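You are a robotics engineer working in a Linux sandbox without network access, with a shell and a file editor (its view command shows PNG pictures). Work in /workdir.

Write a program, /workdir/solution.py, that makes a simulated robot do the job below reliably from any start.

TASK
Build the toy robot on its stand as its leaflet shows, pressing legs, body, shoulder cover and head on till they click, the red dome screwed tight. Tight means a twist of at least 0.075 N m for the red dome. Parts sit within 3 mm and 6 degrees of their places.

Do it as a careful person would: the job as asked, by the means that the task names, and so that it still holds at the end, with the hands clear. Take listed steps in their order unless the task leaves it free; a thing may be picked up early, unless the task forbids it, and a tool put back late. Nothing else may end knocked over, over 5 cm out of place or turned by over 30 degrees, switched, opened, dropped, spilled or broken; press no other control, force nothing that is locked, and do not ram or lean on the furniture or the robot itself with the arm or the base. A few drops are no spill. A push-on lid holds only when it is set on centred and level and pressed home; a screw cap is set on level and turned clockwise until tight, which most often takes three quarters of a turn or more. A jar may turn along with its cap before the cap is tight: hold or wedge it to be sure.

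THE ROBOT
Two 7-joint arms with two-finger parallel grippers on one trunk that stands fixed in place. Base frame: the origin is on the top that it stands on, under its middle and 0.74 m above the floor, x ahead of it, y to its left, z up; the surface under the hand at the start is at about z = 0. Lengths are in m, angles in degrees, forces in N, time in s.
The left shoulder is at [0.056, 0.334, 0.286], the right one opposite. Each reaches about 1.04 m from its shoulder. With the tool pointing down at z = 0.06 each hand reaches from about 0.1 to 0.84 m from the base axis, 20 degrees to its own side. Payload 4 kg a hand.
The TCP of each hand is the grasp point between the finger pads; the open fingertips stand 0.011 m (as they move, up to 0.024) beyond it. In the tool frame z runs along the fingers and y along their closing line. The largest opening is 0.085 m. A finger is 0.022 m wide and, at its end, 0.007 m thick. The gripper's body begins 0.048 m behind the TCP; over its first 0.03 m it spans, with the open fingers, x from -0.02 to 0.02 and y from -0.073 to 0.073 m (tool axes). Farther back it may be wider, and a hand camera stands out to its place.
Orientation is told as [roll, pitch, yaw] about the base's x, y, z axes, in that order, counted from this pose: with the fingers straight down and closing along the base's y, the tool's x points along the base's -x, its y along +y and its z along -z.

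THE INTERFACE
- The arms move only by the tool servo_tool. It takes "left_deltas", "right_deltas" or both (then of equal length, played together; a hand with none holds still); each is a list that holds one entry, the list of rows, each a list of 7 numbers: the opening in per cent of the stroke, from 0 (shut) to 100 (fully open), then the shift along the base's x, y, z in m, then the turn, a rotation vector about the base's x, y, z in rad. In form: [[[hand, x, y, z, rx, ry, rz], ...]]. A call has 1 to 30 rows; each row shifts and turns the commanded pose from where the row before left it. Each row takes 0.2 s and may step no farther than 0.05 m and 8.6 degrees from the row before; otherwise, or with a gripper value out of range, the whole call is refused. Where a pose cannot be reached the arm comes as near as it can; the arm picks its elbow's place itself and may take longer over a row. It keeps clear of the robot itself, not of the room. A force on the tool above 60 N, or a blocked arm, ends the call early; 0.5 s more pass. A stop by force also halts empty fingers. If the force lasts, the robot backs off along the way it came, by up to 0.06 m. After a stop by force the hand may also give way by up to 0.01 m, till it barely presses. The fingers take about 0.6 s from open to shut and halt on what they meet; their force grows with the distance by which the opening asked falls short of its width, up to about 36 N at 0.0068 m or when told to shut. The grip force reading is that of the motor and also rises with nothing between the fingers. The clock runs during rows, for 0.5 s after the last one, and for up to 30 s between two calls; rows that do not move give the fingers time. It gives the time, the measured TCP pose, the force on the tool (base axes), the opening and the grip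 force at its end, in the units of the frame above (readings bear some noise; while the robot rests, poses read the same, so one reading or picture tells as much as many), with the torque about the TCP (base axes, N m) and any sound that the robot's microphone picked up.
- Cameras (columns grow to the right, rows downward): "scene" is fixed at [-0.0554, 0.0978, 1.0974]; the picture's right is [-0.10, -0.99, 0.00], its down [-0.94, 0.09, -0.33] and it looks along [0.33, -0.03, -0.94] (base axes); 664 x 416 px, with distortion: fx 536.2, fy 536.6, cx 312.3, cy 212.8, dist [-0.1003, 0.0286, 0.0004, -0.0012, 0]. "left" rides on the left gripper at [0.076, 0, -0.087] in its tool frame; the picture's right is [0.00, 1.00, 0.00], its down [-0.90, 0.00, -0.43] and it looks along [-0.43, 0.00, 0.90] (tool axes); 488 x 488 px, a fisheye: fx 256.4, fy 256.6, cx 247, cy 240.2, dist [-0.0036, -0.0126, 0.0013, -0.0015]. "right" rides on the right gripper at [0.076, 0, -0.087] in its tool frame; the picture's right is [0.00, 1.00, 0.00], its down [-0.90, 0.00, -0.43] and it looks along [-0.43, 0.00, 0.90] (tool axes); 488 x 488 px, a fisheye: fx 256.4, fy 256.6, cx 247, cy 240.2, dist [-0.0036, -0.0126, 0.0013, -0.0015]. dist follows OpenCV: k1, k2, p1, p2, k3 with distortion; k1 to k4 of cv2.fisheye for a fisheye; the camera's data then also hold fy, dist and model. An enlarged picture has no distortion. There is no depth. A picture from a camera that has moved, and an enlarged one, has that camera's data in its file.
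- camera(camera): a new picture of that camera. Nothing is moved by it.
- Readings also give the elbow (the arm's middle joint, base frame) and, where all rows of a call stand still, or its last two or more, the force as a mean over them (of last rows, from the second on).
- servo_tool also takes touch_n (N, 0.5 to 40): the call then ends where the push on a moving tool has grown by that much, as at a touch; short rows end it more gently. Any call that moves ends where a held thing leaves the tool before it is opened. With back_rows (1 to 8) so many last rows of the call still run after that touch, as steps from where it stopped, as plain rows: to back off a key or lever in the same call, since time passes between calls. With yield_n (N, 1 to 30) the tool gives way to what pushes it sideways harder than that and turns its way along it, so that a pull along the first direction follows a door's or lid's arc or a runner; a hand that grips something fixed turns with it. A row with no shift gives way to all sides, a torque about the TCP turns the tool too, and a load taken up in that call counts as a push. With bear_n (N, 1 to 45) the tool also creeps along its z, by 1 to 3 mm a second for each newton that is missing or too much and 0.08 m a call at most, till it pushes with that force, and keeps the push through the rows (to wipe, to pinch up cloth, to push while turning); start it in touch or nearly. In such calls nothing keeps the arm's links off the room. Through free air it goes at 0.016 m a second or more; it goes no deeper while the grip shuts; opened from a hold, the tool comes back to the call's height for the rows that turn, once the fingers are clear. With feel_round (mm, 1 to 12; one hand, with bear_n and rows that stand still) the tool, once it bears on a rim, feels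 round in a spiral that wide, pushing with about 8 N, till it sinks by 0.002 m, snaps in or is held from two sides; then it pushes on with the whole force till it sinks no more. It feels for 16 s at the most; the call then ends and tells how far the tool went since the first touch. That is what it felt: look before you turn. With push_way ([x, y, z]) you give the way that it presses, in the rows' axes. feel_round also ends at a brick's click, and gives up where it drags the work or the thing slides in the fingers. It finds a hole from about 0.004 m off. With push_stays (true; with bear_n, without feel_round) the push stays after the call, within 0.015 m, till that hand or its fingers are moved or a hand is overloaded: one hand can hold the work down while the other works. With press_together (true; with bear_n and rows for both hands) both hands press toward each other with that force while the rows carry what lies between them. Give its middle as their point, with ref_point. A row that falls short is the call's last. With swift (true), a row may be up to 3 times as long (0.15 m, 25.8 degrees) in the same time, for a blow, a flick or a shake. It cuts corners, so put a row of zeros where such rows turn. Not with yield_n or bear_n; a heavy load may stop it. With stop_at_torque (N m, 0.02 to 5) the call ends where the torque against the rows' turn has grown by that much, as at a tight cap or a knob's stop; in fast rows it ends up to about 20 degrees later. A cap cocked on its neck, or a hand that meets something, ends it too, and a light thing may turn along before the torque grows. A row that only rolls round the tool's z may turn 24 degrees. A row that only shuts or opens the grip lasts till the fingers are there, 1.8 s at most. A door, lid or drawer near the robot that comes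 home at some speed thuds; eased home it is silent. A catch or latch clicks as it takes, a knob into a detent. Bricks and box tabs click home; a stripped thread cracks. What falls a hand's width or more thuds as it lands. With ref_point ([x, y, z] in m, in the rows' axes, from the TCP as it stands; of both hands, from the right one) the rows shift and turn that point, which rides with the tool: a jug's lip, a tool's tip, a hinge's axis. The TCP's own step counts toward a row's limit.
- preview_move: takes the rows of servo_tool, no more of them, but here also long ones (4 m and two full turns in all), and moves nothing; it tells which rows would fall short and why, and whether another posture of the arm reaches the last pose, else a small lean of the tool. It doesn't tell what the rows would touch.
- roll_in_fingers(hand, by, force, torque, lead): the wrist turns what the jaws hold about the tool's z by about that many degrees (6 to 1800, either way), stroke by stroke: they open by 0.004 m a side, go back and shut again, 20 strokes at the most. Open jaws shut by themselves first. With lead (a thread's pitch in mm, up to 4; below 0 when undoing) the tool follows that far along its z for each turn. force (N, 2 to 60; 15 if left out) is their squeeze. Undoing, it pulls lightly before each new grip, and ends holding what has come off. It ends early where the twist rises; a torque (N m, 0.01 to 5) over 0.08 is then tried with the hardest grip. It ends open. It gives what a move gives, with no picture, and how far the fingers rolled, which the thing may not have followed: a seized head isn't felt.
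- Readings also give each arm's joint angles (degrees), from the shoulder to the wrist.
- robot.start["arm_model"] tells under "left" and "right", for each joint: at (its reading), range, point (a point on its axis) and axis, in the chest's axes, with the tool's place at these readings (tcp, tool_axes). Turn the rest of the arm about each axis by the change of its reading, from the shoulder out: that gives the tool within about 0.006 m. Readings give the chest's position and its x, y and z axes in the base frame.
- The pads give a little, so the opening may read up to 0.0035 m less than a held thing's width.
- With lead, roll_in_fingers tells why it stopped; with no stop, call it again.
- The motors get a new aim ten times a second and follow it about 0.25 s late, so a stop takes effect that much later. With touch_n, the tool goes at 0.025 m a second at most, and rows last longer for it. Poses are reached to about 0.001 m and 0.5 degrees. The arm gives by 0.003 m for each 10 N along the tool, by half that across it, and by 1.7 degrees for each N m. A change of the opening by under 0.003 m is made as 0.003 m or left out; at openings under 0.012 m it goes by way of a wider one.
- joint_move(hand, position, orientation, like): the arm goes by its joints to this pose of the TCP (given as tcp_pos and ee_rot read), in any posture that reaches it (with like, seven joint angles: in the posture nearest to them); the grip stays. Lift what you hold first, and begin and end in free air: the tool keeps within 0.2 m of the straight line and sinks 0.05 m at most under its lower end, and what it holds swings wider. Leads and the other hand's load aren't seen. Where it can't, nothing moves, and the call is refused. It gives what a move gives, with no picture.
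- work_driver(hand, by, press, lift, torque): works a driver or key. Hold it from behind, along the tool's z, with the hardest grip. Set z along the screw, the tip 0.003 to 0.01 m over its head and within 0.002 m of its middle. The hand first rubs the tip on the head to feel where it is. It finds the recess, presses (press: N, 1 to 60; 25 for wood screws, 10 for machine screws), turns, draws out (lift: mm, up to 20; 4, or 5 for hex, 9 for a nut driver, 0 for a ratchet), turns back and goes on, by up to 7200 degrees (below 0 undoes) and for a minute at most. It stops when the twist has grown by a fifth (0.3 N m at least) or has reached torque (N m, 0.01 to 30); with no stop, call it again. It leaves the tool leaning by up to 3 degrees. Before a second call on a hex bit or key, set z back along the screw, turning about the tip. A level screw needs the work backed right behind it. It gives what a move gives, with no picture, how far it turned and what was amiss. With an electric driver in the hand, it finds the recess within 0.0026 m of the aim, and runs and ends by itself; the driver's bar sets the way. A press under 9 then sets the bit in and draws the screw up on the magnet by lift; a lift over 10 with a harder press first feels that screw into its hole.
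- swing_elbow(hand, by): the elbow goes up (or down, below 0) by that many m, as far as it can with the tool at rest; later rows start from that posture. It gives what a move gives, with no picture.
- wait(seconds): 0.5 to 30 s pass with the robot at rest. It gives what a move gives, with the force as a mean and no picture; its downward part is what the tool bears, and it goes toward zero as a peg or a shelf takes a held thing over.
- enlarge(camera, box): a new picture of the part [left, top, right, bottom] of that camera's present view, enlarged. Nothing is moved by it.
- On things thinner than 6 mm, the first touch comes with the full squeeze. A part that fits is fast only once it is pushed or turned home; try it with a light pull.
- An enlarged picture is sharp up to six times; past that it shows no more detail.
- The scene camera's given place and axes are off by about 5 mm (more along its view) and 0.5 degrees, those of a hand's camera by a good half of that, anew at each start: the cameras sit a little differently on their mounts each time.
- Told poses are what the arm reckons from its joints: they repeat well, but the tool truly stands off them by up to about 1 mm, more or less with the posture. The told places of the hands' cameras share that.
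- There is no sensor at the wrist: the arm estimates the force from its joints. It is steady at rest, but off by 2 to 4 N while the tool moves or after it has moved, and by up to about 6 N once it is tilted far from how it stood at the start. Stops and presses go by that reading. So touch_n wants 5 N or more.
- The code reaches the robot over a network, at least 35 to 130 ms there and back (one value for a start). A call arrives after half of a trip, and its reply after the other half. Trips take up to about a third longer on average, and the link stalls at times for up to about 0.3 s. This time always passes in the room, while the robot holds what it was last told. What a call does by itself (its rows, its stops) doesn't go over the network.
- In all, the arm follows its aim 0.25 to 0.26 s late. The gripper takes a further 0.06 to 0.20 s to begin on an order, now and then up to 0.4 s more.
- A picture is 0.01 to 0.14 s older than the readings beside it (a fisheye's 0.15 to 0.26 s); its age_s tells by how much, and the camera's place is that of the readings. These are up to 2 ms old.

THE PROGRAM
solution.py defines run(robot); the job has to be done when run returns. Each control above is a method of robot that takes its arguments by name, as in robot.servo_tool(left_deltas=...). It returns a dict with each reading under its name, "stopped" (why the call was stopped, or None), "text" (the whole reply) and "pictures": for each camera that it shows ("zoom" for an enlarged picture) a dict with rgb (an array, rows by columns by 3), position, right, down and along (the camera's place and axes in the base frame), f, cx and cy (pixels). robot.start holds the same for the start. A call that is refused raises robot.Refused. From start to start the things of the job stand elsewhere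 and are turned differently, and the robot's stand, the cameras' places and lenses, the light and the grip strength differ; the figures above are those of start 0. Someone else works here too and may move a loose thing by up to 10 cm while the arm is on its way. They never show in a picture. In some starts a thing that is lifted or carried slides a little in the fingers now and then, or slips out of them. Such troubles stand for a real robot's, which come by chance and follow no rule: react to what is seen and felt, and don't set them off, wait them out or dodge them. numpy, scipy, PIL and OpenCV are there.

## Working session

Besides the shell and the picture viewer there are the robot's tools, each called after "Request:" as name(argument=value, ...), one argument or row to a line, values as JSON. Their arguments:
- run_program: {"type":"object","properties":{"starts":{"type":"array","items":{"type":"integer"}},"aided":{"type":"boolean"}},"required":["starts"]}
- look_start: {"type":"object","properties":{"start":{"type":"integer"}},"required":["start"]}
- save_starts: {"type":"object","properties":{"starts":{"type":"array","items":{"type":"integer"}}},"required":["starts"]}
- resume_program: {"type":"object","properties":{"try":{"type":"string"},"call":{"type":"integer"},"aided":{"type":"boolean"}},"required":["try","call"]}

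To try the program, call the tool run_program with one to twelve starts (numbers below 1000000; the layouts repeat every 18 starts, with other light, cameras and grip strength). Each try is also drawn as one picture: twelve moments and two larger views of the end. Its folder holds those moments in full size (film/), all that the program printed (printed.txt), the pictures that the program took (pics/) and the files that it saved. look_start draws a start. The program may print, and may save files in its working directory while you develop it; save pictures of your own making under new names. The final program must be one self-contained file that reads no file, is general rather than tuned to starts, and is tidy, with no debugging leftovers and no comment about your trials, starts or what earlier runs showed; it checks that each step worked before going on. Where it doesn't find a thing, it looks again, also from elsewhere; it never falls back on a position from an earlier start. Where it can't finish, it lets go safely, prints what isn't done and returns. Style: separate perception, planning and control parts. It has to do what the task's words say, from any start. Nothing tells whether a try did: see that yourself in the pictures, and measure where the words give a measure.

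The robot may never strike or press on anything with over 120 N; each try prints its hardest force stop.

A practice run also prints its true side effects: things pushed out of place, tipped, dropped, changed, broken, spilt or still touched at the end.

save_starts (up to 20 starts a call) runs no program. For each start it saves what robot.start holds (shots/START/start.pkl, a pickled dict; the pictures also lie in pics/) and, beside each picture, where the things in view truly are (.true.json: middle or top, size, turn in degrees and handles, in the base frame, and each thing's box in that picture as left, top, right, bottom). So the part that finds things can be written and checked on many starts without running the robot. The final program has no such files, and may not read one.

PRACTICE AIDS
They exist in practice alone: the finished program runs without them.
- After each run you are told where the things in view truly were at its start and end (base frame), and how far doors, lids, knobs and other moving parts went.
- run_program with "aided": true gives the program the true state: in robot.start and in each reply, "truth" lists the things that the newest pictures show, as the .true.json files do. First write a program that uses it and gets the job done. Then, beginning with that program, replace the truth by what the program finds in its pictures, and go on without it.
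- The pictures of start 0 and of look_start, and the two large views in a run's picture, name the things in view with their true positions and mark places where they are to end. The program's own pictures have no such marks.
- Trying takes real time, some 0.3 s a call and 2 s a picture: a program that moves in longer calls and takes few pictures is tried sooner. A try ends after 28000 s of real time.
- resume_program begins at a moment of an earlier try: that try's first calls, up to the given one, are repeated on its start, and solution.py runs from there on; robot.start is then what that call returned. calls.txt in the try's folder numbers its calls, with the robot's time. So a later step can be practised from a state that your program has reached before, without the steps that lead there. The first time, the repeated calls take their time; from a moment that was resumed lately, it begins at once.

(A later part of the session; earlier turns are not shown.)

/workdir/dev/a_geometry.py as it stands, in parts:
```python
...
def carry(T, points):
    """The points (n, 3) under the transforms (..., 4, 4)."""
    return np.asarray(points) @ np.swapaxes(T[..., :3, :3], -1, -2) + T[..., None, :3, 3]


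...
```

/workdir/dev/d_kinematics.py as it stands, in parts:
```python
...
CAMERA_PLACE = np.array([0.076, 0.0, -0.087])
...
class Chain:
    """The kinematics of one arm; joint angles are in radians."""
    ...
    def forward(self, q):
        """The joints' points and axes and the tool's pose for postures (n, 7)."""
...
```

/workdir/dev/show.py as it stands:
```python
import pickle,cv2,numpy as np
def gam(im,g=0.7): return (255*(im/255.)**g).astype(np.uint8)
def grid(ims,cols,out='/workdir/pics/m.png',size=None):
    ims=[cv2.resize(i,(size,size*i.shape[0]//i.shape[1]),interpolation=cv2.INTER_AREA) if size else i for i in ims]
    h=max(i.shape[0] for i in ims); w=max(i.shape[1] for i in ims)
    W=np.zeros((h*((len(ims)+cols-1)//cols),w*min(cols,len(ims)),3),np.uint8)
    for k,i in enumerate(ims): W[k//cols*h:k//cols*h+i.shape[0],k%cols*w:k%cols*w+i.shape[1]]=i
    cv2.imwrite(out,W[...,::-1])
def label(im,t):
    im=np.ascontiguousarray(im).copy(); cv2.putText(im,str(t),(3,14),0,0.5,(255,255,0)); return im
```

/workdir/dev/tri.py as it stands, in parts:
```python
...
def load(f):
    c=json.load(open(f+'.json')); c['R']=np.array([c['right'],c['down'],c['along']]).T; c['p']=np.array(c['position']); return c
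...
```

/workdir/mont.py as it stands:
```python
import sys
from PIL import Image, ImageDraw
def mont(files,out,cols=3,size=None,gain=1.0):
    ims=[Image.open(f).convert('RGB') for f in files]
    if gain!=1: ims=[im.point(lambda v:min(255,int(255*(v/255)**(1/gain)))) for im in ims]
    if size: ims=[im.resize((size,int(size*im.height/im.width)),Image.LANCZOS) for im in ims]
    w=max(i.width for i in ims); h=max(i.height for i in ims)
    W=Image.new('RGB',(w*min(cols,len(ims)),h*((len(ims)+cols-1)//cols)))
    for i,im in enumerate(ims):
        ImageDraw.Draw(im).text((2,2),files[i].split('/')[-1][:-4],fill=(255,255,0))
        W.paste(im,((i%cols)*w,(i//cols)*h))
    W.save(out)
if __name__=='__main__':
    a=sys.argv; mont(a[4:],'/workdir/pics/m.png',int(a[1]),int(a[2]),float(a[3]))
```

View /workdir/runs/007_start2/film.png

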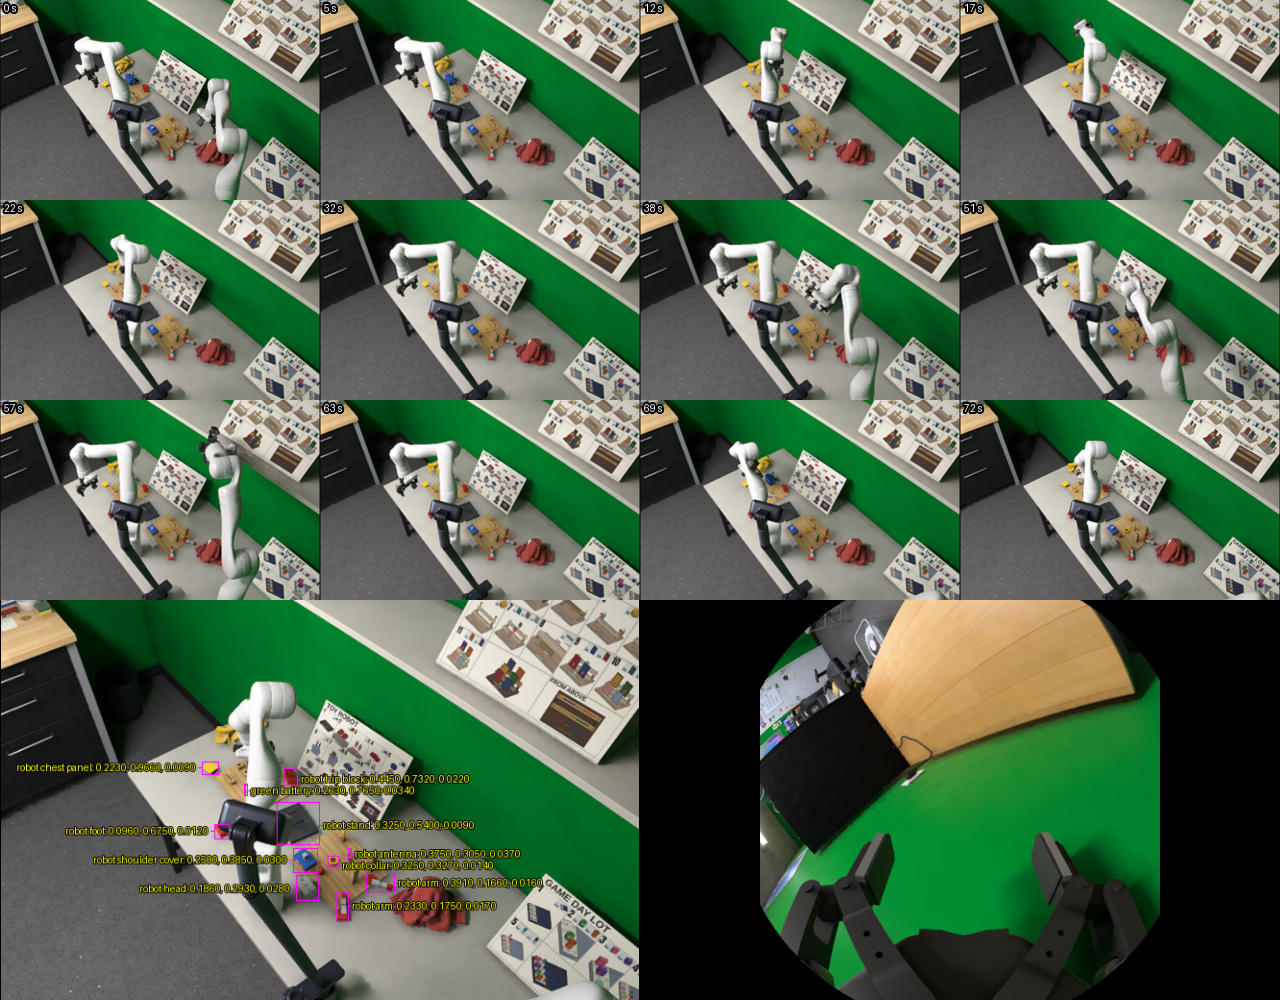

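```bash
cd /workdir; cat runs/007_start2/printed.txt | cut -c1-300; cat runs/007_start2/solution.py; cat runs/007_start2/calls.txt | cut -c1-220 | grep -v enlarge
```

```text
dq 29.239426215428086 stopped (right hand): the force on the tool passed its limit at 60 N (the readings are from after the stop); the commanded pose is now the measured one [ 53.  26.   4.  71.  -2.  83. 131.] [ 26. -38.  91.  98.  38.  83. 140.] [ 32. -20.  62.  93.  28.  83. 135.]
skip right 0 -0.17
skip right 180 -0.17
dq 12.055087900479252 stopped (right hand): the arm was blocked (hand on something outside); the commanded pose is now the measured one [ 73.  40.   2.  57.   8.  79. -73.] [  50.   -2.   -7.   30.   21.   52. -116.] [  56.   10.   -9.   39.   14.   62. -110.]
dq 25.165048206896518 stopped (right hand): the arm was blocked; the commanded pose is now the measured one [  90.  -16.  -50.   29.   53.   43. -157.] [ 126.  -25. -111.   95.  -24.   77. -153.] [ 114.  -23.  -86.   73.   -1.   64. -152.]
"""Builds the toy robot of the leaflet on its stand.

The file has five parts: geometry, the models of the toy's parts, perception, planning and control.
"""
import itertools

import cv2
import numpy as np
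from scipy import ndimage
from scipy.spatial.transform import Rotation

# ======================================================================================================================
# Geometry
# ======================================================================================================================

MM = 0.001
EX, EY, EZ = np.eye(3)
TOOL_DOWN = np.diag([-1.0, 1.0, -1.0])


def unit(v):
    v = np.asarray(v, float)
    return v / np.maximum(np.linalg.norm(v, axis=-1, keepdims=True), 1e-12)


def rot(vector):
    """Rotation matrices of rotation vectors."""
    vector = np.asarray(vector, float)
    return Rotation.from_rotvec(vector.reshape(-1, 3)).as_matrix().reshape(vector.shape[:-1] + (3, 3))


def rotvec(matrix):
    return Rotation.from_matrix(matrix.reshape(-1, 3, 3)).as_rotvec().reshape(matrix.shape[:-2] + (3,))


def turn(axis, degrees):
    return rot(np.asarray(axis, float) * np.radians(degrees)[..., None])


def pose(R=None, p=(0.0, 0.0, 0.0)):
    """Homogeneous transforms of rotations and places."""
    R, p = np.eye(3) if R is None else np.asarray(R), np.asarray(p, float)
    T = np.zeros(np.broadcast_shapes(R.shape[:-2], p.shape[:-1]) + (4, 4))
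    T[..., :3, :3], T[..., :3, 3], T[..., 3, 3] = R, p, 1.0
    return T


def inverse(T):
    R = np.swapaxes(T[..., :3, :3], -1, -2)
    return pose(R, -(R @ T[..., :3, 3:])[..., 0])


def carry(T, points):
    """The points (n, 3) under the transforms (..., 4, 4)."""
    return np.asarray(points) @ np.swapaxes(T[..., :3, :3], -1, -2) + T[..., None, :3, 3]


def shifted(T, shift):
    return pose(T[..., :3, :3], T[..., :3, 3] + shift)


def angle(R):
    """The size of rotations in degrees."""
    return np.degrees(np.arccos(np.clip((np.trace(R[..., :3, :3], axis1=-2, axis2=-1) - 1) / 2, -1, 1)))


def slant(direction):
    """The angle of unit vectors from straight up in degrees."""
    return np.degrees(np.arccos(np.clip(direction[..., 2], -1, 1)))


def heading(direction):
    return np.degrees(np.arctan2(direction[..., 1], direction[..., 0]))


def align(a, b):
    """The smallest rotation that takes the direction a to b."""
    a, b = unit(a), unit(b)
    axis = np.cross(a, b)
    if np.linalg.norm(axis) < 1e-9:
        axis = np.cross(a, EX if abs(a[0]) < 0.9 else EY)
    return rot(unit(axis) * np.arccos(np.clip(a @ b, -1, 1)))


class Boxes:
    """Oriented boxes: their poses (..., n, 4, 4) and half sizes (n, 3)."""

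    def __init__(self, frames, halves):
        self.frames, self.halves = np.asarray(frames, float), np.asarray(halves, float)

    @staticmethod
    def spanning(*spans):
        """Upright boxes, each given as x0, x1, y0, y1, z0, z1."""
        spans = np.array(spans, float).reshape(-1, 3, 2)
        return Boxes(pose(p=spans.mean(2)), np.abs(spans[..., 1] - spans[..., 0]) / 2)

    @staticmethod
    def join(groups):
        groups = list(groups) + [Boxes.spanning()]
        return Boxes(np.concatenate([g.frames for g in groups]), np.concatenate([g.halves for g in groups]))

    def at(self, T):
        return Boxes(T[..., None, :, :] @ self.frames, self.halves)

    def grown(self, margin):
        return Boxes(self.frames, self.halves + margin)

    def corners(self):
        signs = np.array(list(itertools.product((-1, 1), repeat=3)))
        points = carry(self.frames, signs * self.halves[:, None])
        return points.reshape(points.shape[:-3] + (-1, 3))

    def lowest(self):
        return (self.frames[..., 2, 3] - (np.abs(self.frames[..., 2, :3]) * self.halves).sum(-1)).min(-1)

    def distances(self, points):
        """Signed distances (..., n) of the points (..., 3) from each box."""
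        R, p = self.frames[:, :3, :3], self.frames[:, :3, 3]
        local = (points @ R.transpose(1, 0, 2).reshape(3, -1)).reshape(points.shape[:-1] + (-1, 3))
        beyond = np.abs(local - np.einsum('ni,nij->nj', p, R)) - self.halves
        return np.linalg.norm(np.maximum(beyond, 0), axis=-1) + np.minimum(beyond.max(-1), 0)

    def gap(self, fixed, limit=0.02):
        """The least distance from the fixed boxes for each placing of these, counted up to the limit."""
        shape, count = self.frames.shape[:-3], len(self.halves)
        frames = self.frames.reshape(-1, 4, 4)
        least = np.full(len(frames) // count, float(limit))
        if len(fixed.halves) and len(frames):
            halves = np.tile(self.halves, (len(least), 1))
            centres, reach = frames[:, :3, 3], np.linalg.norm(halves, axis=1) + limit
            middle = centres.mean(0)
            near = fixed.distances(middle) < (np.linalg.norm(centres - middle, axis=1) + reach).max()
            fixed = Boxes(fixed.frames[near], fixed.halves[near])
            if near.any():
                i, j = np.nonzero(fixed.distances(centres) < reach[:, None])
                np.minimum.at(least, i // count, box_gaps(frames[i], halves[i], fixed.frames[j], fixed.halves[j]))
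        return least.reshape(shape)


def box_gaps(A, a, B, b):
    """The gaps between pairs of boxes along their best separating axes; below zero they overlap."""
    At = A[:, :3, :3].transpose(0, 2, 1)
    R, t = At @ B[:, :3, :3], (At @ (B[:, :3, 3:] - A[:, :3, 3:]))[..., 0]
    S = np.abs(R)
    gaps = np.maximum((np.abs(t) - a - (S * b[:, None]).sum(2)).max(1),
                      (np.abs((R * t[..., None]).sum(1)) - b - (S * a[..., None]).sum(1)).max(1))
    for i, j in itertools.product(range(3), repeat=2):
        k, l, m, n = (i + 1) % 3, (i + 2) % 3, (j + 1) % 3, (j + 2) % 3
        length = np.sqrt(np.maximum(1 - R[:, i, j] ** 2, 1e-12))
        gap = (np.abs(t[:, l] * R[:, k, j] - t[:, k] * R[:, l, j]) - a[:, k] * S[:, l, j] - a[:, l] * S[:, k, j]
               - b[:, m] * S[:, i, n] - b[:, n] * S[:, i, m])
        gaps = np.where(length > 0.02, np.maximum(gaps, gap / length), gaps)
    return gaps


# ======================================================================================================================
# Planning: the robot's own shape, its postures and its ways
# ======================================================================================================================

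STROKE = 0.085
PAD_HALF_WIDTH, PAD_LENGTH = 0.011, 0.0375
CAMERA_PLACE = np.array([0.076, 0.0, -0.087])
CAMERA_AXES = unit([[0, 1, 0], [-0.903, 0, -0.43], [-0.43, 0, 0.903]]).T
TABLE = Boxes.spanning((-0.5, 1.0, -1.5, 1.5, -0.2, 0.0))
WALL_AND_SHELF = Boxes.spanning((0.68, 1.0, -1.5, 1.5, 0.0, 1.2), (0.53, 1.0, -1.5, 1.5, 0.57, 0.80))
MAST = Boxes.join([Boxes.spanning((-0.08, 0.09, -0.065, 0.065, 0.0, 0.14), (-0.22, -0.04, -0.09, 0.09, 0.72, 0.98)),
                   Boxes([pose(turn(EY, -15.0), (-0.08, 0.0, 0.42))], [(0.035, 0.03, 0.36)])])


def tip_reach(width):
    """How far the fingertips stand beyond the TCP at this opening."""
    return np.sqrt(0.0575 ** 2 - (width / 2 - 0.0057) ** 2) - 0.0331


def finger_boxes(width):
    """Pads, finger backs and links at this opening, in the tool frame."""
    def link(a, b, half_x, side):
        a, b = np.array([0, side * a[0], a[1]]), np.array([0, side * b[0], b[1]])
        return Boxes([pose(align(EZ, b - a), (a + b) / 2)], [(half_x, 0.0065, np.linalg.norm(b - a) / 2 + 0.006)])

    y, tip = width / 2, tip_reach(width)
    swing = np.radians(np.interp(width, (0.0, 0.025, STROKE), (38.0, 23.0, -12.0)))
    driver = (0.0306 + 0.0325 * np.cos(swing), -0.0845 + 0.0325 * np.sin(swing))
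    groups = [Boxes.spanning(*[(-0.011, 0.011, s * y, s * (y + 0.007), tip - PAD_LENGTH, tip) for s in (-1, 1)])]
    for s in (-1, 1):
        groups += [Boxes.spanning((-0.011, 0.011, s * (y + 0.006), s * (y + 0.013), tip - 0.040, tip - 0.0055),
                                  (-0.015, 0.015, s * (y + 0.002), s * (y + 0.030), tip - 0.054, tip - 0.038)),
                   link((0.0132, -0.0775), (y + 0.0075, tip - 0.0445), 0.0195, s),
                   link(driver, (y + 0.0255, tip - 0.051), 0.014, s)]
    return Boxes.join(groups)


PALM = Boxes.join([
    Boxes.spanning((-0.016, 0.016, -0.026, 0.026, -0.065, -0.048), (-0.02, 0.02, -0.043, 0.043, -0.10, -0.062),
                   (-0.038, 0.038, -0.021, 0.021, -0.25, -0.097), (-0.021, 0.021, -0.038, 0.038, -0.25, -0.097),
                   (-0.032, 0.032, -0.032, 0.032, -0.25, -0.097), (-0.055, -0.03, -0.018, 0.018, -0.123, -0.081),
                   (0.03, 0.081, -0.046, 0.046, -0.167, -0.137)),
    Boxes([pose(turn(EY, -25.4), (0.081, 0, -0.0995)), pose(turn(EY, -25.4), (0.052, 0, -0.114))],
          [(0.015, 0.016, 0.014), (0.022, 0.012, 0.006)])])


def hand_boxes(*widths):
    """The whole hand with its fingers at each of these openings."""
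    return Boxes.join([finger_boxes(w) for w in widths] + [PALM])


class Chain:
    """The kinematics of one arm; joint angles are in radians."""

    SWIVELS = np.radians([0, -15, 15, -30, 30, -50, 50, -75, 75])
    LINKS = ((1, 3, 9, 0.052), (3, 5, 8, 0.047), (5, 6, 4, 0.043))

    def __init__(self, model, chest):
        T, points, axes = pose(p=chest), [], []
        for point, axis, reading in zip(np.array(model['point']), unit(model['axis']), model['at']):
            points.append(carry(T, [point])[0])
            axes.append(T[:3, :3] @ axis)
            T = T @ pose(turn(axis, -reading), point - turn(axis, -reading) @ point)
        self.points, self.axes = np.array(points), np.array(axes)
        self.tool = T @ pose(Rotation.from_matrix(np.array(model['tool_axes']).T).as_matrix(), model['tcp'])
        self.low, self.high = np.radians(model['range']).T
        self.low[3] = np.radians(20.0)
        self.signs = np.sign(self.axes[:, 1] + self.axes[:, 2])
        self.shoulder = np.r_[self.points[0, :2], self.points[1, 2]]
        x, y, z = self.shoulder
        self.column = Boxes.spanning((x - 0.05, x + 0.05, y - 0.05, y + 0.05, 0.0, z + 0.045))
        self.radii = np.concatenate([np.full(count, radius) for _, _, count, radius in self.LINKS])

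    def forward(self, q):
        """The joints' points and axes and the tool's pose for postures (n, 7)."""
        R, p = np.tile(np.eye(3), (len(q), 1, 1)), np.zeros((len(q), 3))
        points, axes = np.empty((len(q), 7, 3)), np.empty((len(q), 7, 3))
        for k, (point, axis) in enumerate(zip(self.points, self.axes)):
            points[:, k], axes[:, k] = R @ point + p, R @ axis
            K = np.cross(np.eye(3), axis)
            R = R @ (np.eye(3) + np.sin(q[:, k, None, None]) * K + (1 - np.cos(q[:, k, None, None])) * (K @ K))
            p = points[:, k] - R @ point
        return points, axes, pose(R, p) @ self.tool

    def solve(self, goals, q, steps=4):
        """Moves the postures as little as it can onto the tool poses; also tells which got there."""
        q = q.copy()
        for step in range(steps + 1):
            points, axes, T = self.forward(q)
            E = goals[..., :3, :3] @ T[:, :3, :3].transpose(0, 2, 1)
            spin = np.stack([E[:, 2, 1] - E[:, 1, 2], E[:, 0, 2] - E[:, 2, 0], E[:, 1, 0] - E[:, 0, 1]], 1) / 2
            error = np.c_[goals[..., :3, 3] - T[:, :3, 3], 0.3 * spin]
            if step < steps:
                J = np.concatenate([np.cross(axes, T[:, None, :3, 3] - points), 0.3 * axes], 2)
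                q += (J @ np.linalg.solve(J.transpose(0, 2, 1) @ J + 1e-5 * np.eye(6), error[..., None]))[..., 0]
        return q, (np.linalg.norm(error, axis=1) < 0.001) & (angle(E) < 5)

    def slack(self, q):
        """How far the postures are from the nearest joint limit, in degrees."""
        return np.degrees(np.minimum(q - self.low, self.high - q).min(-1))

    def postures(self, goals, slack=5.0):
        """Elbow-up postures for tool poses (n, 4, 4): the index of the pose, the posture and its awkwardness."""
        def euler(M):
            bend = np.arccos(np.clip(M[..., 2, 2], -1, 1))
            first, last = np.arctan2(M[..., 1, 2], M[..., 0, 2]), np.arctan2(M[..., 2, 1], -M[..., 2, 0])
            return np.stack([first, bend, last], -1), np.stack([first + np.pi, -bend, last + np.pi], -1)

        upper, lower = self.points[3, 2] - self.points[1, 2], self.points[5, 2] - self.points[3, 2]
        reach = goals[:, :3, 3] - goals[:, :3, 2] * (self.tool[2, 3] - self.points[5, 2]) - self.shoulder
        span = np.maximum(np.linalg.norm(reach, axis=1), 1e-6)
        elbow = np.arccos(np.clip((span ** 2 - upper ** 2 - lower ** 2) / (2 * upper * lower), -1, 1))
        lift = np.arccos(np.clip((span ** 2 + upper ** 2 - lower ** 2) / (2 * upper * span), -1, 1))
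        along = unit(reach)
        y = (rot(along[:, None] * self.SWIVELS[:, None]) @ unit(np.cross(EZ, along))[:, None, :, None])[..., 0]
        z = (rot(-y * lift[:, None, None]) @ along[:, None, :, None])[..., 0]
        R_upper = np.stack([np.cross(y, z), y, z], -1)
        R_lower = R_upper @ rot(EY * elbow[:, None])[:, None]
        R_wrist = np.swapaxes(R_lower, -1, -2) @ (goals[:, :3, :3] @ self.tool[:3, :3].T)[:, None]
        bend = np.broadcast_to(elbow[:, None, None], y.shape[:2] + (1,))
        q = np.stack([np.concatenate([a, bend, b], -1) for a in euler(R_upper) for b in euler(R_wrist)], 2)
        q = (q * self.signs + np.pi) % (2 * np.pi) - np.pi
        index, swivel, branch = np.nonzero(self.slack(q) > slack)
        q, reached = self.solve(goals[index], q[index, swivel, branch], 3)
        keep = reached & (self.slack(q) > slack)
        awkward = (np.abs(self.SWIVELS[swivel]) + 0.06 * np.maximum(20 - self.slack(q), 0)
                   + 0.04 * np.maximum(15 - np.degrees(np.abs(q[:, 5])), 0))
        return index[keep], q[keep], awkward[keep]

    def follow(self, q, goals):
        """The postures along a row of near tool poses, or None where a joint would run out."""
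        way = [q]
        for goal in goals:
            step, reached = self.solve(goal, way[-1][None], 3)
            if not reached[0] or self.slack(step[0]) < min(2.5, self.slack(q) - 0.2):
                return None
            way.append(step[0])
        return np.array(way)

    def spheres(self, points):
        return np.concatenate([points[:, a, None] + np.linspace(0, 1, count)[:, None]
                               * (points[:, b] - points[:, a])[:, None] for a, b, count, _ in self.LINKS], 1)

    def boxes(self, q):
        """The arm in this posture as an obstacle for the other arm."""
        points, _, tool = self.forward(q[None])
        links = [Boxes([pose(align(EZ, points[0, b] - points[0, a]), (points[0, a] + points[0, b]) / 2)],
                       [(r, r, np.linalg.norm(points[0, b] - points[0, a]) / 2 + r)]) for a, b, _, r in self.LINKS]
        return Boxes.join(links + [self.column, hand_boxes(STROKE).at(tool[0])])

    def room(self, q, obstacles, hand=None):
        """For postures (n, 7): the least gap of the arm from the obstacles, and that of the hand if it is given."""
        points, _, tools = self.forward(q)
        spheres = self.spheres(points)
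        gaps = (obstacles.distances(spheres).min(-1) - self.radii).min(-1) - 0.005
        gaps = np.minimum(gaps, (self.column.distances(spheres[:, 10:])[..., 0] - self.radii[10:]).min(-1) - 0.01)
        wrist = carry(tools, [(0, 0, -0.04), (0, 0, -0.11), (0.07, 0, -0.1), (0.05, 0, -0.15), (0, 0, -0.18)])
        fold = np.linalg.norm(wrist[:, :, None] - spheres[:, None, :9], axis=-1).min((1, 2)) - 0.115
        gaps = np.minimum(gaps, fold)
        if hand is not None:
            gaps = np.minimum(gaps, hand.at(tools).gap(Boxes.join([obstacles, self.column.grown(0.01)]), 0.04))
        return gaps


class Router:
    """Finds ways in joint space on which the arm, the hand and its load keep clear."""

    def __init__(self, chain, obstacles, hand, ends):
        self.chain, self.obstacles, self.hand = chain, obstacles, hand
        self.ends, self.end_gaps = np.array(ends), chain.room(np.array(ends), obstacles, hand)
        self.random = np.random.default_rng(0)

    def clear(self, q):
        """Two and a half centimetres are kept, less only close to an end of the way that has less."""
        away = np.linalg.norm(q[:, None] - self.ends, axis=-1)
        wanted = np.minimum((np.minimum(self.end_gaps, 0.015) - 0.003 + 0.04 * away).min(1), 0.025)
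        return self.chain.room(q, self.obstacles, self.hand) > wanted

    def passable(self, a, b):
        q = np.linspace(a, b, int(np.linalg.norm(b - a) / 0.04) + 3)
        return self.clear(q[::5]).all() and self.clear(q).all()

    def raised(self, q):
        """Postures near q with the tool higher up."""
        tool, found = self.chain.forward(q[None])[2][0], []
        for way in (EZ, unit(EZ - 0.5 * EX), unit(EZ - tool[:3, 2])):
            steps = [q]
            for height in np.arange(0.03, 0.25, 0.03):
                step = self.chain.follow(steps[-1], [shifted(tool, way * height)])
                if step is None:
                    break
                steps.append(step[-1])
            found += steps[2::3]
        return [v for v in found if self.passable(q, v)][:5]

    def route(self):
        """The postures to pass, from after the first end to the last; None if no way is found."""
        start, goal = self.ends
        if self.passable(start, goal):
            return [goal]
        firsts, lasts = [[]] + [[v] for v in self.raised(start)], [[]] + [[v] for v in self.raised(goal)]
        ways = sorted(([start] + a + b + [goal] for a in firsts for b in lasts if a or b), key=self.length)
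        for way in ways:
            if all(self.passable(a, b) for a, b in zip(way[:3], way[1:])):
                return way[1:]
        return self.search([[start] + a for a in firsts], [[goal] + b for b in lasts])

    @staticmethod
    def length(way):
        return np.abs(np.diff(way, axis=0)).max(1).sum() + 0.3 * len(way)

    def search(self, from_start, from_goal):
        """Grows a tree of ways from each end through random postures until the two meet."""
        low = np.maximum(self.ends.min(0) - 0.9, self.chain.low + 0.1)
        high = np.minimum(self.ends.max(0) + 0.9, self.chain.high - 0.1)
        samples = self.random.uniform(low, high, (500, 7))
        samples = samples[self.clear(samples) & (self.chain.forward(samples)[2][:, 0, 3] > -0.15)]
        samples = sorted(samples, key=lambda q: self.length([self.ends[0], q, self.ends[1]]))
        for q in samples[:90]:
            links = []
            for tree in (from_start, from_goal):
                nearest = sorted(tree, key=lambda way: np.linalg.norm(way[-1] - q))[:3]
                links.append(next((way + [q] for way in nearest if self.passable(way[-1], q)), None))
                tree += links[-1:] if links[-1] else []
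            if all(links):
                return self.shorten(links[0] + links[1][-2::-1])[1:]
        return None

    def shorten(self, way):
        k = 1
        while k < len(way) - 1:
            if self.passable(way[k - 1], way[k + 1]):
                del way[k]
            else:
                k += 1
        return way

    def pieces(self, a, b):
        """Splits a move by the joints so that the tool stays near the straight line of each piece."""
        places = self.chain.forward(np.linspace(a, b, 21))[2][:, :3, 3]
        stray = np.linalg.norm(places - np.linspace(places[0], places[-1], 21), axis=1).max()
        if stray < 0.12 and places[:, 2].min() > places[[0, -1], 2].min() - 0.03:
            return [b]
        return self.pieces(a, (a + b) / 2) + self.pieces((a + b) / 2, b)
# development-only driver used for data collection
import pickle,time
class Hand:
    def __init__(s,robot,side,shared):
        s.robot,s.side,s.sh=robot,side,shared; s.chain=Chain(robot.start['arm_model'][side],robot.start['chest position']); s.grip=100
    @property
    def q(s): return np.radians(s.sh['r'][s.side+'_joint angles'])
    @property
    def T(s): return pose(Rotation.from_euler('xyz',s.sh['r'][s.side+'_ee_rot'],degrees=True).as_matrix()@TOOL_DOWN,s.sh['r'][s.side+'_tcp_pos'])
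    def rows(s,rows,**k):
        for i in range(0,len(rows),30):
            r=s.sh['r']=s.robot.servo_tool(**{s.side+'_deltas':[[list(map(float,x)) for x in rows[i:i+30]]]},**k)
            if r['stopped']: print('STOP',r['stopped']); break
        return r
    def go(s,T,step=0.04,**k):
        d=T[:3,3]-s.T[:3,3]; w=rotvec(T[:3,:3]@s.T[:3,:3].T)
        n=int(max(np.linalg.norm(d)/step,np.linalg.norm(w)/0.14))+1
        return s.rows([[s.grip,*(d/n),*(w/n)]]*n,**k)
    def setgrip(s,g): s.grip=g; return s.rows([[g,0,0,0,0,0,0]])
    def obst(s,world): return Boxes.join([world,TABLE,WALL_AND_SHELF,MAST,s.other.chain.boxes(s.other.q)])
    def move(s,T,world,load=None):
        ob=s.obst(world); hb=hand_boxes(STROKE) if load is None else Boxes.join([hand_boxes(STROKE),load])
        _,q,aw=s.chain.postures(T[None])
        if not len(q): return False
        ok=s.chain.room(q,ob,hb)>0.004; q,aw=q[ok],aw[ok]
        for k in np.argsort(aw+np.abs(q-s.q).max(1))[:3]:
            ro=Router(s.chain,ob,hb,[s.q,q[k]]); t=time.process_time(); way=ro.route()
            if way is None: print('no route'); continue
            last=s.q
            for v in way:
                for w in ro.pieces(last,v):
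                    G=T if w is way[-1] else s.chain.forward(w[None])[2][0]
                    try: r=s.sh['r']=s.robot.joint_move(hand=s.side,position=G[:3,3].tolist(),orientation=Rotation.from_matrix(G[:3,:3]@TOOL_DOWN).as_euler('xyz',degrees=True).tolist(),like=np.degrees(w).tolist())
                    except s.robot.Refused as e: print('REFUSED',e,np.degrees(last).round(),np.degrees(w).round()); return False
                    dq=np.abs(np.degrees(s.q-w)).max()
                    if dq>12 or r['stopped']: print('dq',dq,r['stopped'],np.degrees(last).round(),np.degrees(w).round(),np.degrees(s.q).round())
                last=v
            return True
        return False
    def zoom(s,P,size):
        C=s.T@pose(CAMERA_AXES,CAMERA_PLACE); v=carry(inverse(C),[P])[0]
        th=np.arctan2(np.hypot(v[0],v[1]),v[2]); u=np.array([247,240.2])+256.4*th*v[:2]/max(np.hypot(v[0],v[1]),1e-9)
        h=max(256*size/2/np.linalg.norm(v),33)
        r=s.robot.enlarge(camera=s.side,box=[int(u[0]-h),int(u[1]-h),int(u[0]+h),int(u[1]+h)])
        return dict(r['pictures']['zoom'],side=s.side,tool=s.T,q=s.q,width=s.sh['r'][s.side+'_width'])
    def pic(s):
        return dict(s.robot.camera(camera=s.side)['pictures'][s.side],side=s.side,tool=s.T,q=s.q,width=s.sh['r'][s.side+'_width'])
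def aim(P,yaw,tilt,dist,up=10):
    R=turn(EZ,yaw)@turn(EY,-tilt)@TOOL_DOWN
    a=np.radians(up); d=R@CAMERA_AXES@np.array([0,-np.sin(a),np.cos(a)])
    return pose(R,np.array(P)-d*dist-R@CAMERA_PLACE)
def hands(robot):
    sh={'r':robot.start}; L,R=Hand(robot,'left',sh),Hand(robot,'right',sh); L.other,R.other=R,L; return L,R
def park(H,world):
    s=1 if H.side=='left' else -1
    for yaw in (0,90,-90):
        if H.move(pose(turn(EZ,s*100.+yaw)@TOOL_DOWN,(0.0,s*0.72,0.28)),world): return
    print('park failed')
def window(H,x,y,h):
    pts=np.array([[x-h,y],[x+h,y],[x,y-h],[x,y+h]]); r=np.linalg.norm(pts,axis=1,keepdims=True)+1e-9
    u=np.array([247,240.2])+256.4*pts/r*np.arctan(r)
    r=H.robot.enlarge(camera=H.side,box=[int(u[0,0]),int(u[2,1]),int(u[1,0]),int(u[3,1])])
    return dict(r['pictures']['zoom'],side=H.side,tool=H.T,q=H.q,width=H.sh['r'][H.side+'_width'])
def run(robot):
    L,R=hands(robot)
    world=Boxes.spanning((0.1,0.6,-1.2,1.2,0,0.1),(0.50,0.7,-1.2,1.2,0,0.2),(0.56,0.7,-1.2,1.2,0,0.3))
    y0=max([t for t in robot.start['truth'] if t['name']=='robot antenna'],key=lambda t:t['centre'][0])['centre'][1]+0.19
    out=[]
    for H,ys in ((L,(0.32,0.12)),(R,(-0.12,-0.32))):
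        if y0>0.3 and H is R: ys=(-0.17,-0.34)
        park(H.other,world)
        for yaw,x in ((0,0.30),(180,0.32)):
            for y in (ys if yaw==0 else ys[::-1]):
                for tilt in (-10,0,-20,10,20):
                    if H.move(aim((x,y0+y,0),yaw,tilt,0.36,10),world): break
                else: print('skip',H.side,yaw,y); continue
                out.append(dict(window(H,0,-0.3,0.75),name='wide'))
                for a in (-.3,.3):
                    for b in (-.55,0.05): out.append(dict(window(H,a,b,0.33),name='tile'))
    for t in robot.start['truth']:
        if t['name']=='robot body' and t['tilt']==0:
            park(R,world)
            for yaw in (-50,0,50):
                if L.move(aim(t['centre'],yaw,25,0.26,0),world): out.append(dict(L.zoom(t['centre'],0.12),name='body'))
    pickle.dump((out,robot.start['truth']),open('out.pkl','wb'))
1 3.5 s joint_move
2 5.3 s joint_move
3 8.3 s joint_move
9 11.8 s joint_move
15 17.0 s joint_move
16 21.6 s joint_move
22 24.9 s joint_move
28 32.4 s joint_move
29 35.5 s joint_move
30 37.8 s joint_move
31 40.2 s joint_move
37 51.3 s joint_move
43 54.9 s joint_move
44 56.5 s joint_move
45 60.2 s joint_move
46 62.9 s joint_move
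47 64.5 s joint_move
48 69.0 s joint_move
50 72.0 s joint_move
```

```bash
cd /workdir; cat > /tmp/a.py <<'E'
exec(open('/workdir/dev/devfit.py').read())
s=pickle.load(open('shots/2/start.pkl','rb'))
ch=Chain(s['arm_model']['right'],s['chest position'])
for qs in ([32,-20,62,93,28,83,135],[26,-38,91,98,38,83,140],[56,10,-9,39,14,62,-110],[114,-23,-86,73,-1,64,-152]):
    p,a,T=ch.forward(np.radians([qs])); print(qs,'elbow',p[0,3],'wrist',p[0,5],'tcp',T[0,:3,3],'z',T[0,:3,2],'cam',carry(T[0],[CAMERA_PLACE])[0])
out,truth=pickle.load(open('runs/007_start2/out.pkl','rb'))
ims=[label(gam(o['rgb']),f"{o['side']} {o['tool'][:3,3]}") for o in out if o['name']=='wide']
grid(ims,3,size=440)
E
python3 /tmp/a.py; ls runs/007_start2/pics | head -5
```

```text
[32, -20, 62, 93, 28, 83, 135] elbow [-0.05 -0.41  0.68] wrist [ 0.22 -0.56  0.72] tcp [ 0.25 -0.65  0.42] z [ 0.11 -0.27 -0.96] cam [ 0.23 -0.55  0.49]
[26, -38, 91, 98, 38, 83, 140] elbow [-0.16 -0.45  0.62] wrist [-0.   -0.72  0.59] tcp [ 0.   -0.72  0.28] z [ 0.01  0.   -1.  ] cam [ 0.01 -0.64  0.37]
[56, 10, -9, 39, 14, 62, -110] elbow [ 0.1  -0.27  0.7 ] wrist [ 0.2  -0.06  0.91] tcp [0.38 0.17 0.8 ] z [ 0.57  0.74 -0.34] cam [0.39 0.06 0.82]
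[114, -23, -86, 73, -1, 64, -152] elbow [ 0.14 -0.48  0.67] wrist [-0.13 -0.62  0.76] tcp [-0.36 -0.62  0.56] z [-0.75  0.01 -0.66] cam [-0.26 -0.56  0.58]
000_left.json
000_left.png
000_right.json
000_right.png
000_scene.json
```

View /workdir/pics/m.png

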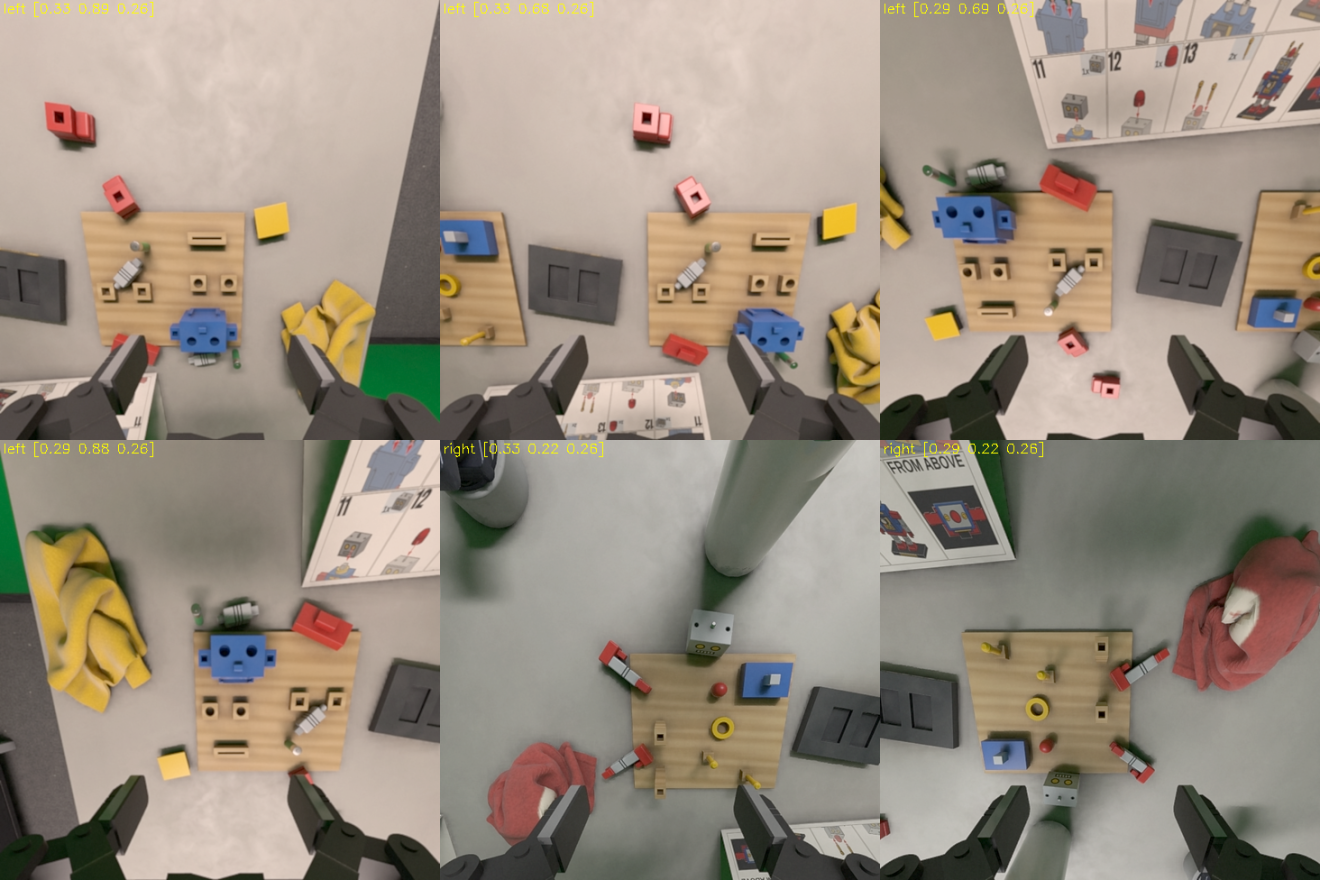

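```bash
cd /workdir; python3 mont.py 3 440 1.0 shots/2/pics/*scene.png shots/2/pics/*right.png shots/2/pics/*left.png shots/1/pics/*scene.png shots/1/pics/*right.png shots/3/pics/*right.png runs/007_start2/film/10_69s.png runs/007_start2/film/08_57s.png shots/0/pics/*right.png; ls shots/2/pics
```

```text
000_left.json
000_left.png
000_left.true.json
000_right.json
000_right.png
000_right.true.json
000_scene.json
000_scene.png
000_scene.true.json
```

View /workdir/pics/m.png

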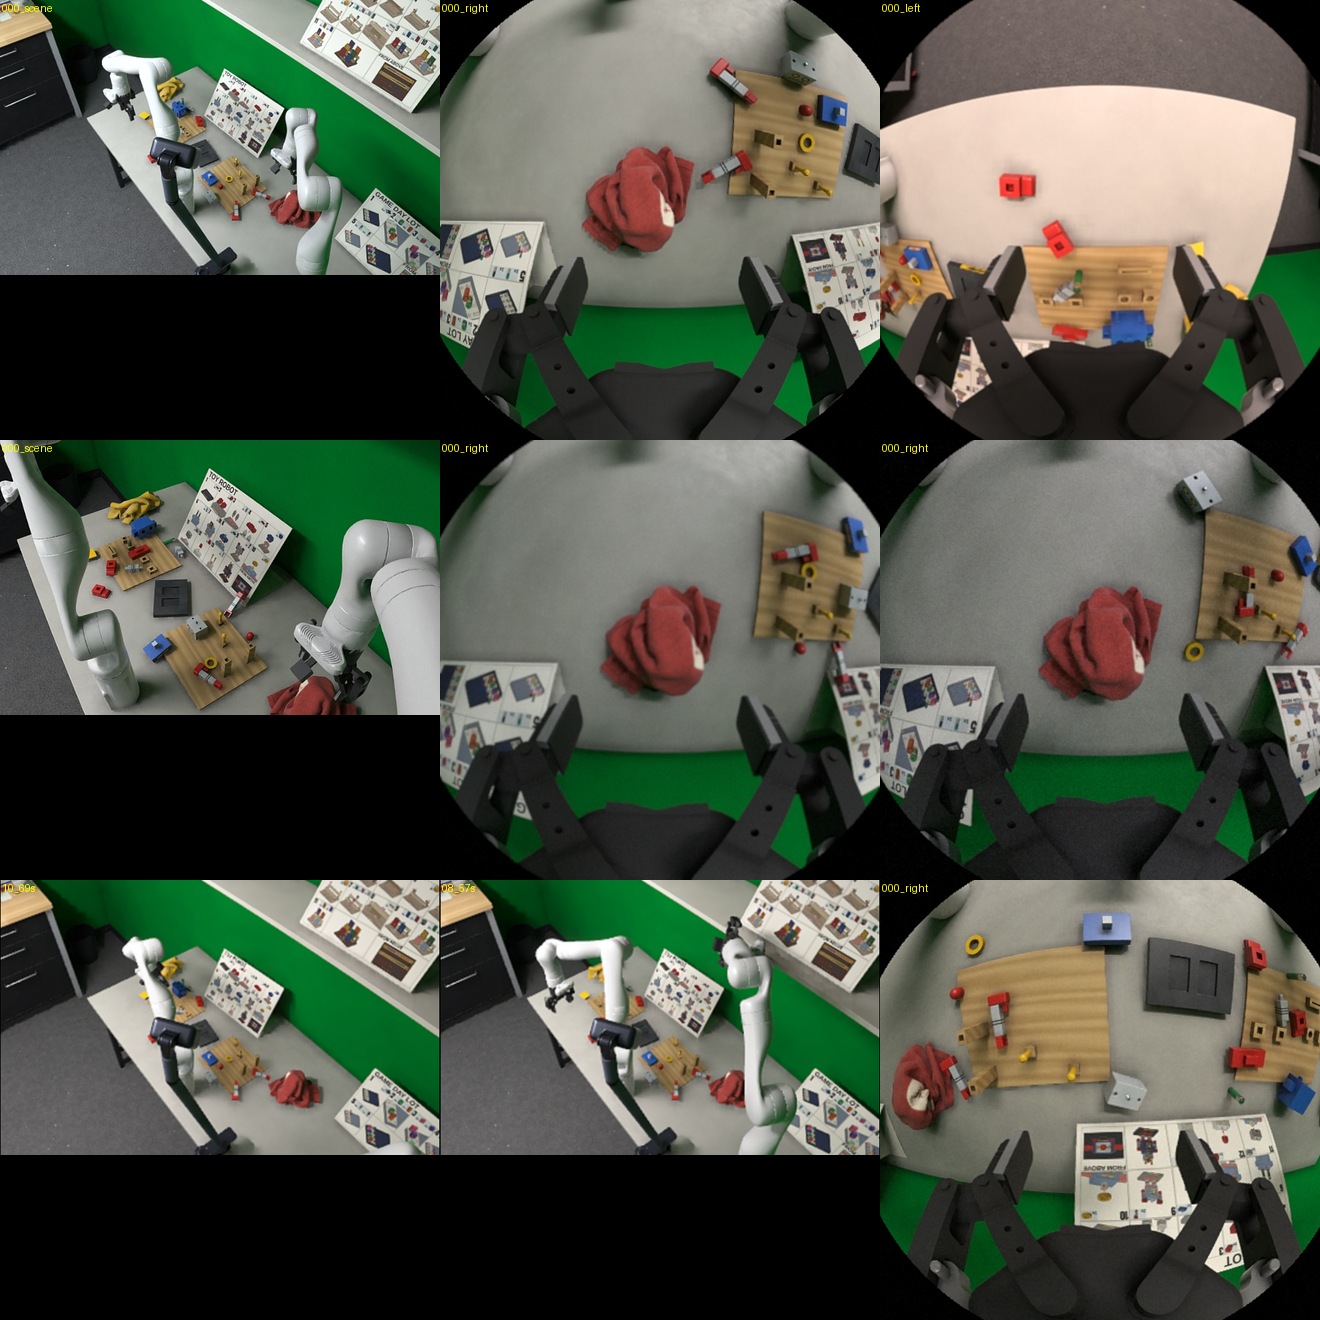

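```bash
cd /workdir; cat > /tmp/a.py <<'E'
exec(open('/workdir/dev/devfit.py').read())
for k in range(18):
    s=pickle.load(open(f'shots/{k}/start.pkl','rb'))
    c=s['pictures']['scene']; print(k,np.array(c['position']),np.array(c['along']),'L',np.array(s['left_tcp_pos']),'R',np.array(s['right_tcp_pos']))
print(s['text'][:1500])
E
python3 /tmp/a.py; python3 mont.py 3 440 1.0 shots/{4,6,9,10,13,14,17,5,7,8,11,12}/pics/*scene.png
```

```text
0 [-0.06  0.1   1.1 ] [ 0.33 -0.03 -0.94] L [0.43 0.33 0.24] R [ 0.37 -0.04  0.29]
1 [ 0.04 -0.12  0.87] [ 0.37  0.58 -0.73] L [0.07 0.81 0.25] R [0.38 0.01 0.3 ]
2 [-0.37 -0.41  1.45] [ 0.4   0.53 -0.75] L [0.07 0.81 0.25] R [0.37 0.05 0.32]
3 [-0.04 -0.24  0.74] [ 0.35  0.69 -0.64] L [0.21 0.78 0.29] R [0.38 0.01 0.29]
4 [-0.16 -0.43  0.84] [ 0.49  0.49 -0.72] L [0.45 0.3  0.31] R [ 0.51 -0.19  0.25]
5 [-0.15 -0.46  0.97] [ 0.33  0.72 -0.61] L [0.07 0.81 0.25] R [0.37 0.04 0.24]
6 [ 0.04 -0.16  1.03] [ 0.24  0.23 -0.94] L [0.44 0.31 0.3 ] R [ 0.45 -0.1   0.32]
7 [0.06 1.39 0.32] [ 0.19 -0.96 -0.22] L [0.07 0.81 0.26] R [0.38 0.   0.25]
8 [0.01 0.99 0.92] [ 0.31 -0.48 -0.82] L [0.06 0.68 0.35] R [0.38 0.   0.31]
9 [0.11 0.01 1.08] [ 0.15  0.04 -0.99] L [0.47 0.27 0.29] R [ 0.37 -0.09  0.35]
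10 [-0.42  0.99  1.32] [ 0.43 -0.55 -0.72] L [0.48 0.25 0.34] R [ 0.44 -0.14  0.27]
11 [-0.45 -0.56  1.3 ] [ 0.44  0.59 -0.67] L [0.21 0.78 0.31] R [0.38 0.02 0.31]
12 [-0.19  1.19  1.19] [ 0.38 -0.42 -0.82] L [0.21 0.78 0.28] R [0.38 0.03 0.27]
13 [-0.88  1.41  1.48] [ 0.53 -0.59 -0.6 ] L [0.42 0.19 0.33] R [ 0.44 -0.14  0.32]
14 [-0.44  0.6   1.07] [ 0.56 -0.43 -0.71] L [0.43 0.15 0.29] R [ 0.4  -0.22  0.28]
15 [-0.13  1.33  0.31] [ 0.48 -0.84 -0.24] L [0.06 0.8  0.29] R [0.37 0.05 0.25]
16 [-0.08  1.23  0.66] [ 0.37 -0.66 -0.66] L [0.17 0.66 0.32] R [0.37 0.03 0.28]
17 [-0.13  0.16  0.98] [ 0.31 -0.12 -0.94] L [0.47 0.28 0.29] R [ 0.45 -0.11  0.26]
t: 0.0
left_tcp_pos: [0.468, 0.2771, 0.2854]
left_ee_rot: [0.1, -0.1, 0.0]
left_contact_force: [0.0, 0.0, 0.0]
left_wrist_torque: [0.0, 0.0, 0.0]
left_width: 0.0851
left_finger_force: 0.0
left_joint angles: [-36.3, 29.5, -68.0, 91.0, 27.9, 78.5, 145.3]
left_elbow: [0.2171, 0.4569, 0.6549]
right_tcp_pos: [0.4454, -0.1128, 0.2575]
right_ee_rot: [-0.1, 0.0, 0.1]
right_contact_force: [0.0, 0.0, 0.0]
right_wrist_torque: [0.0, 0.0, 0.0]
right_width: 0.0851
right_finger_force: 0.2
right_joint angles: [7.9, 24.0, -31.3, 89.3, 13.1, 70.4, 138.6]
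right_elbow: [0.2269, -0.3131, 0.6721]
chest position: [-0.0001, -0.0001, 0.2859]
chest axes: [[1.0, 0.0004, 0.0], [-0.0004, 1.0, 0.0], [0.0, 0.0, 1.0]]
```

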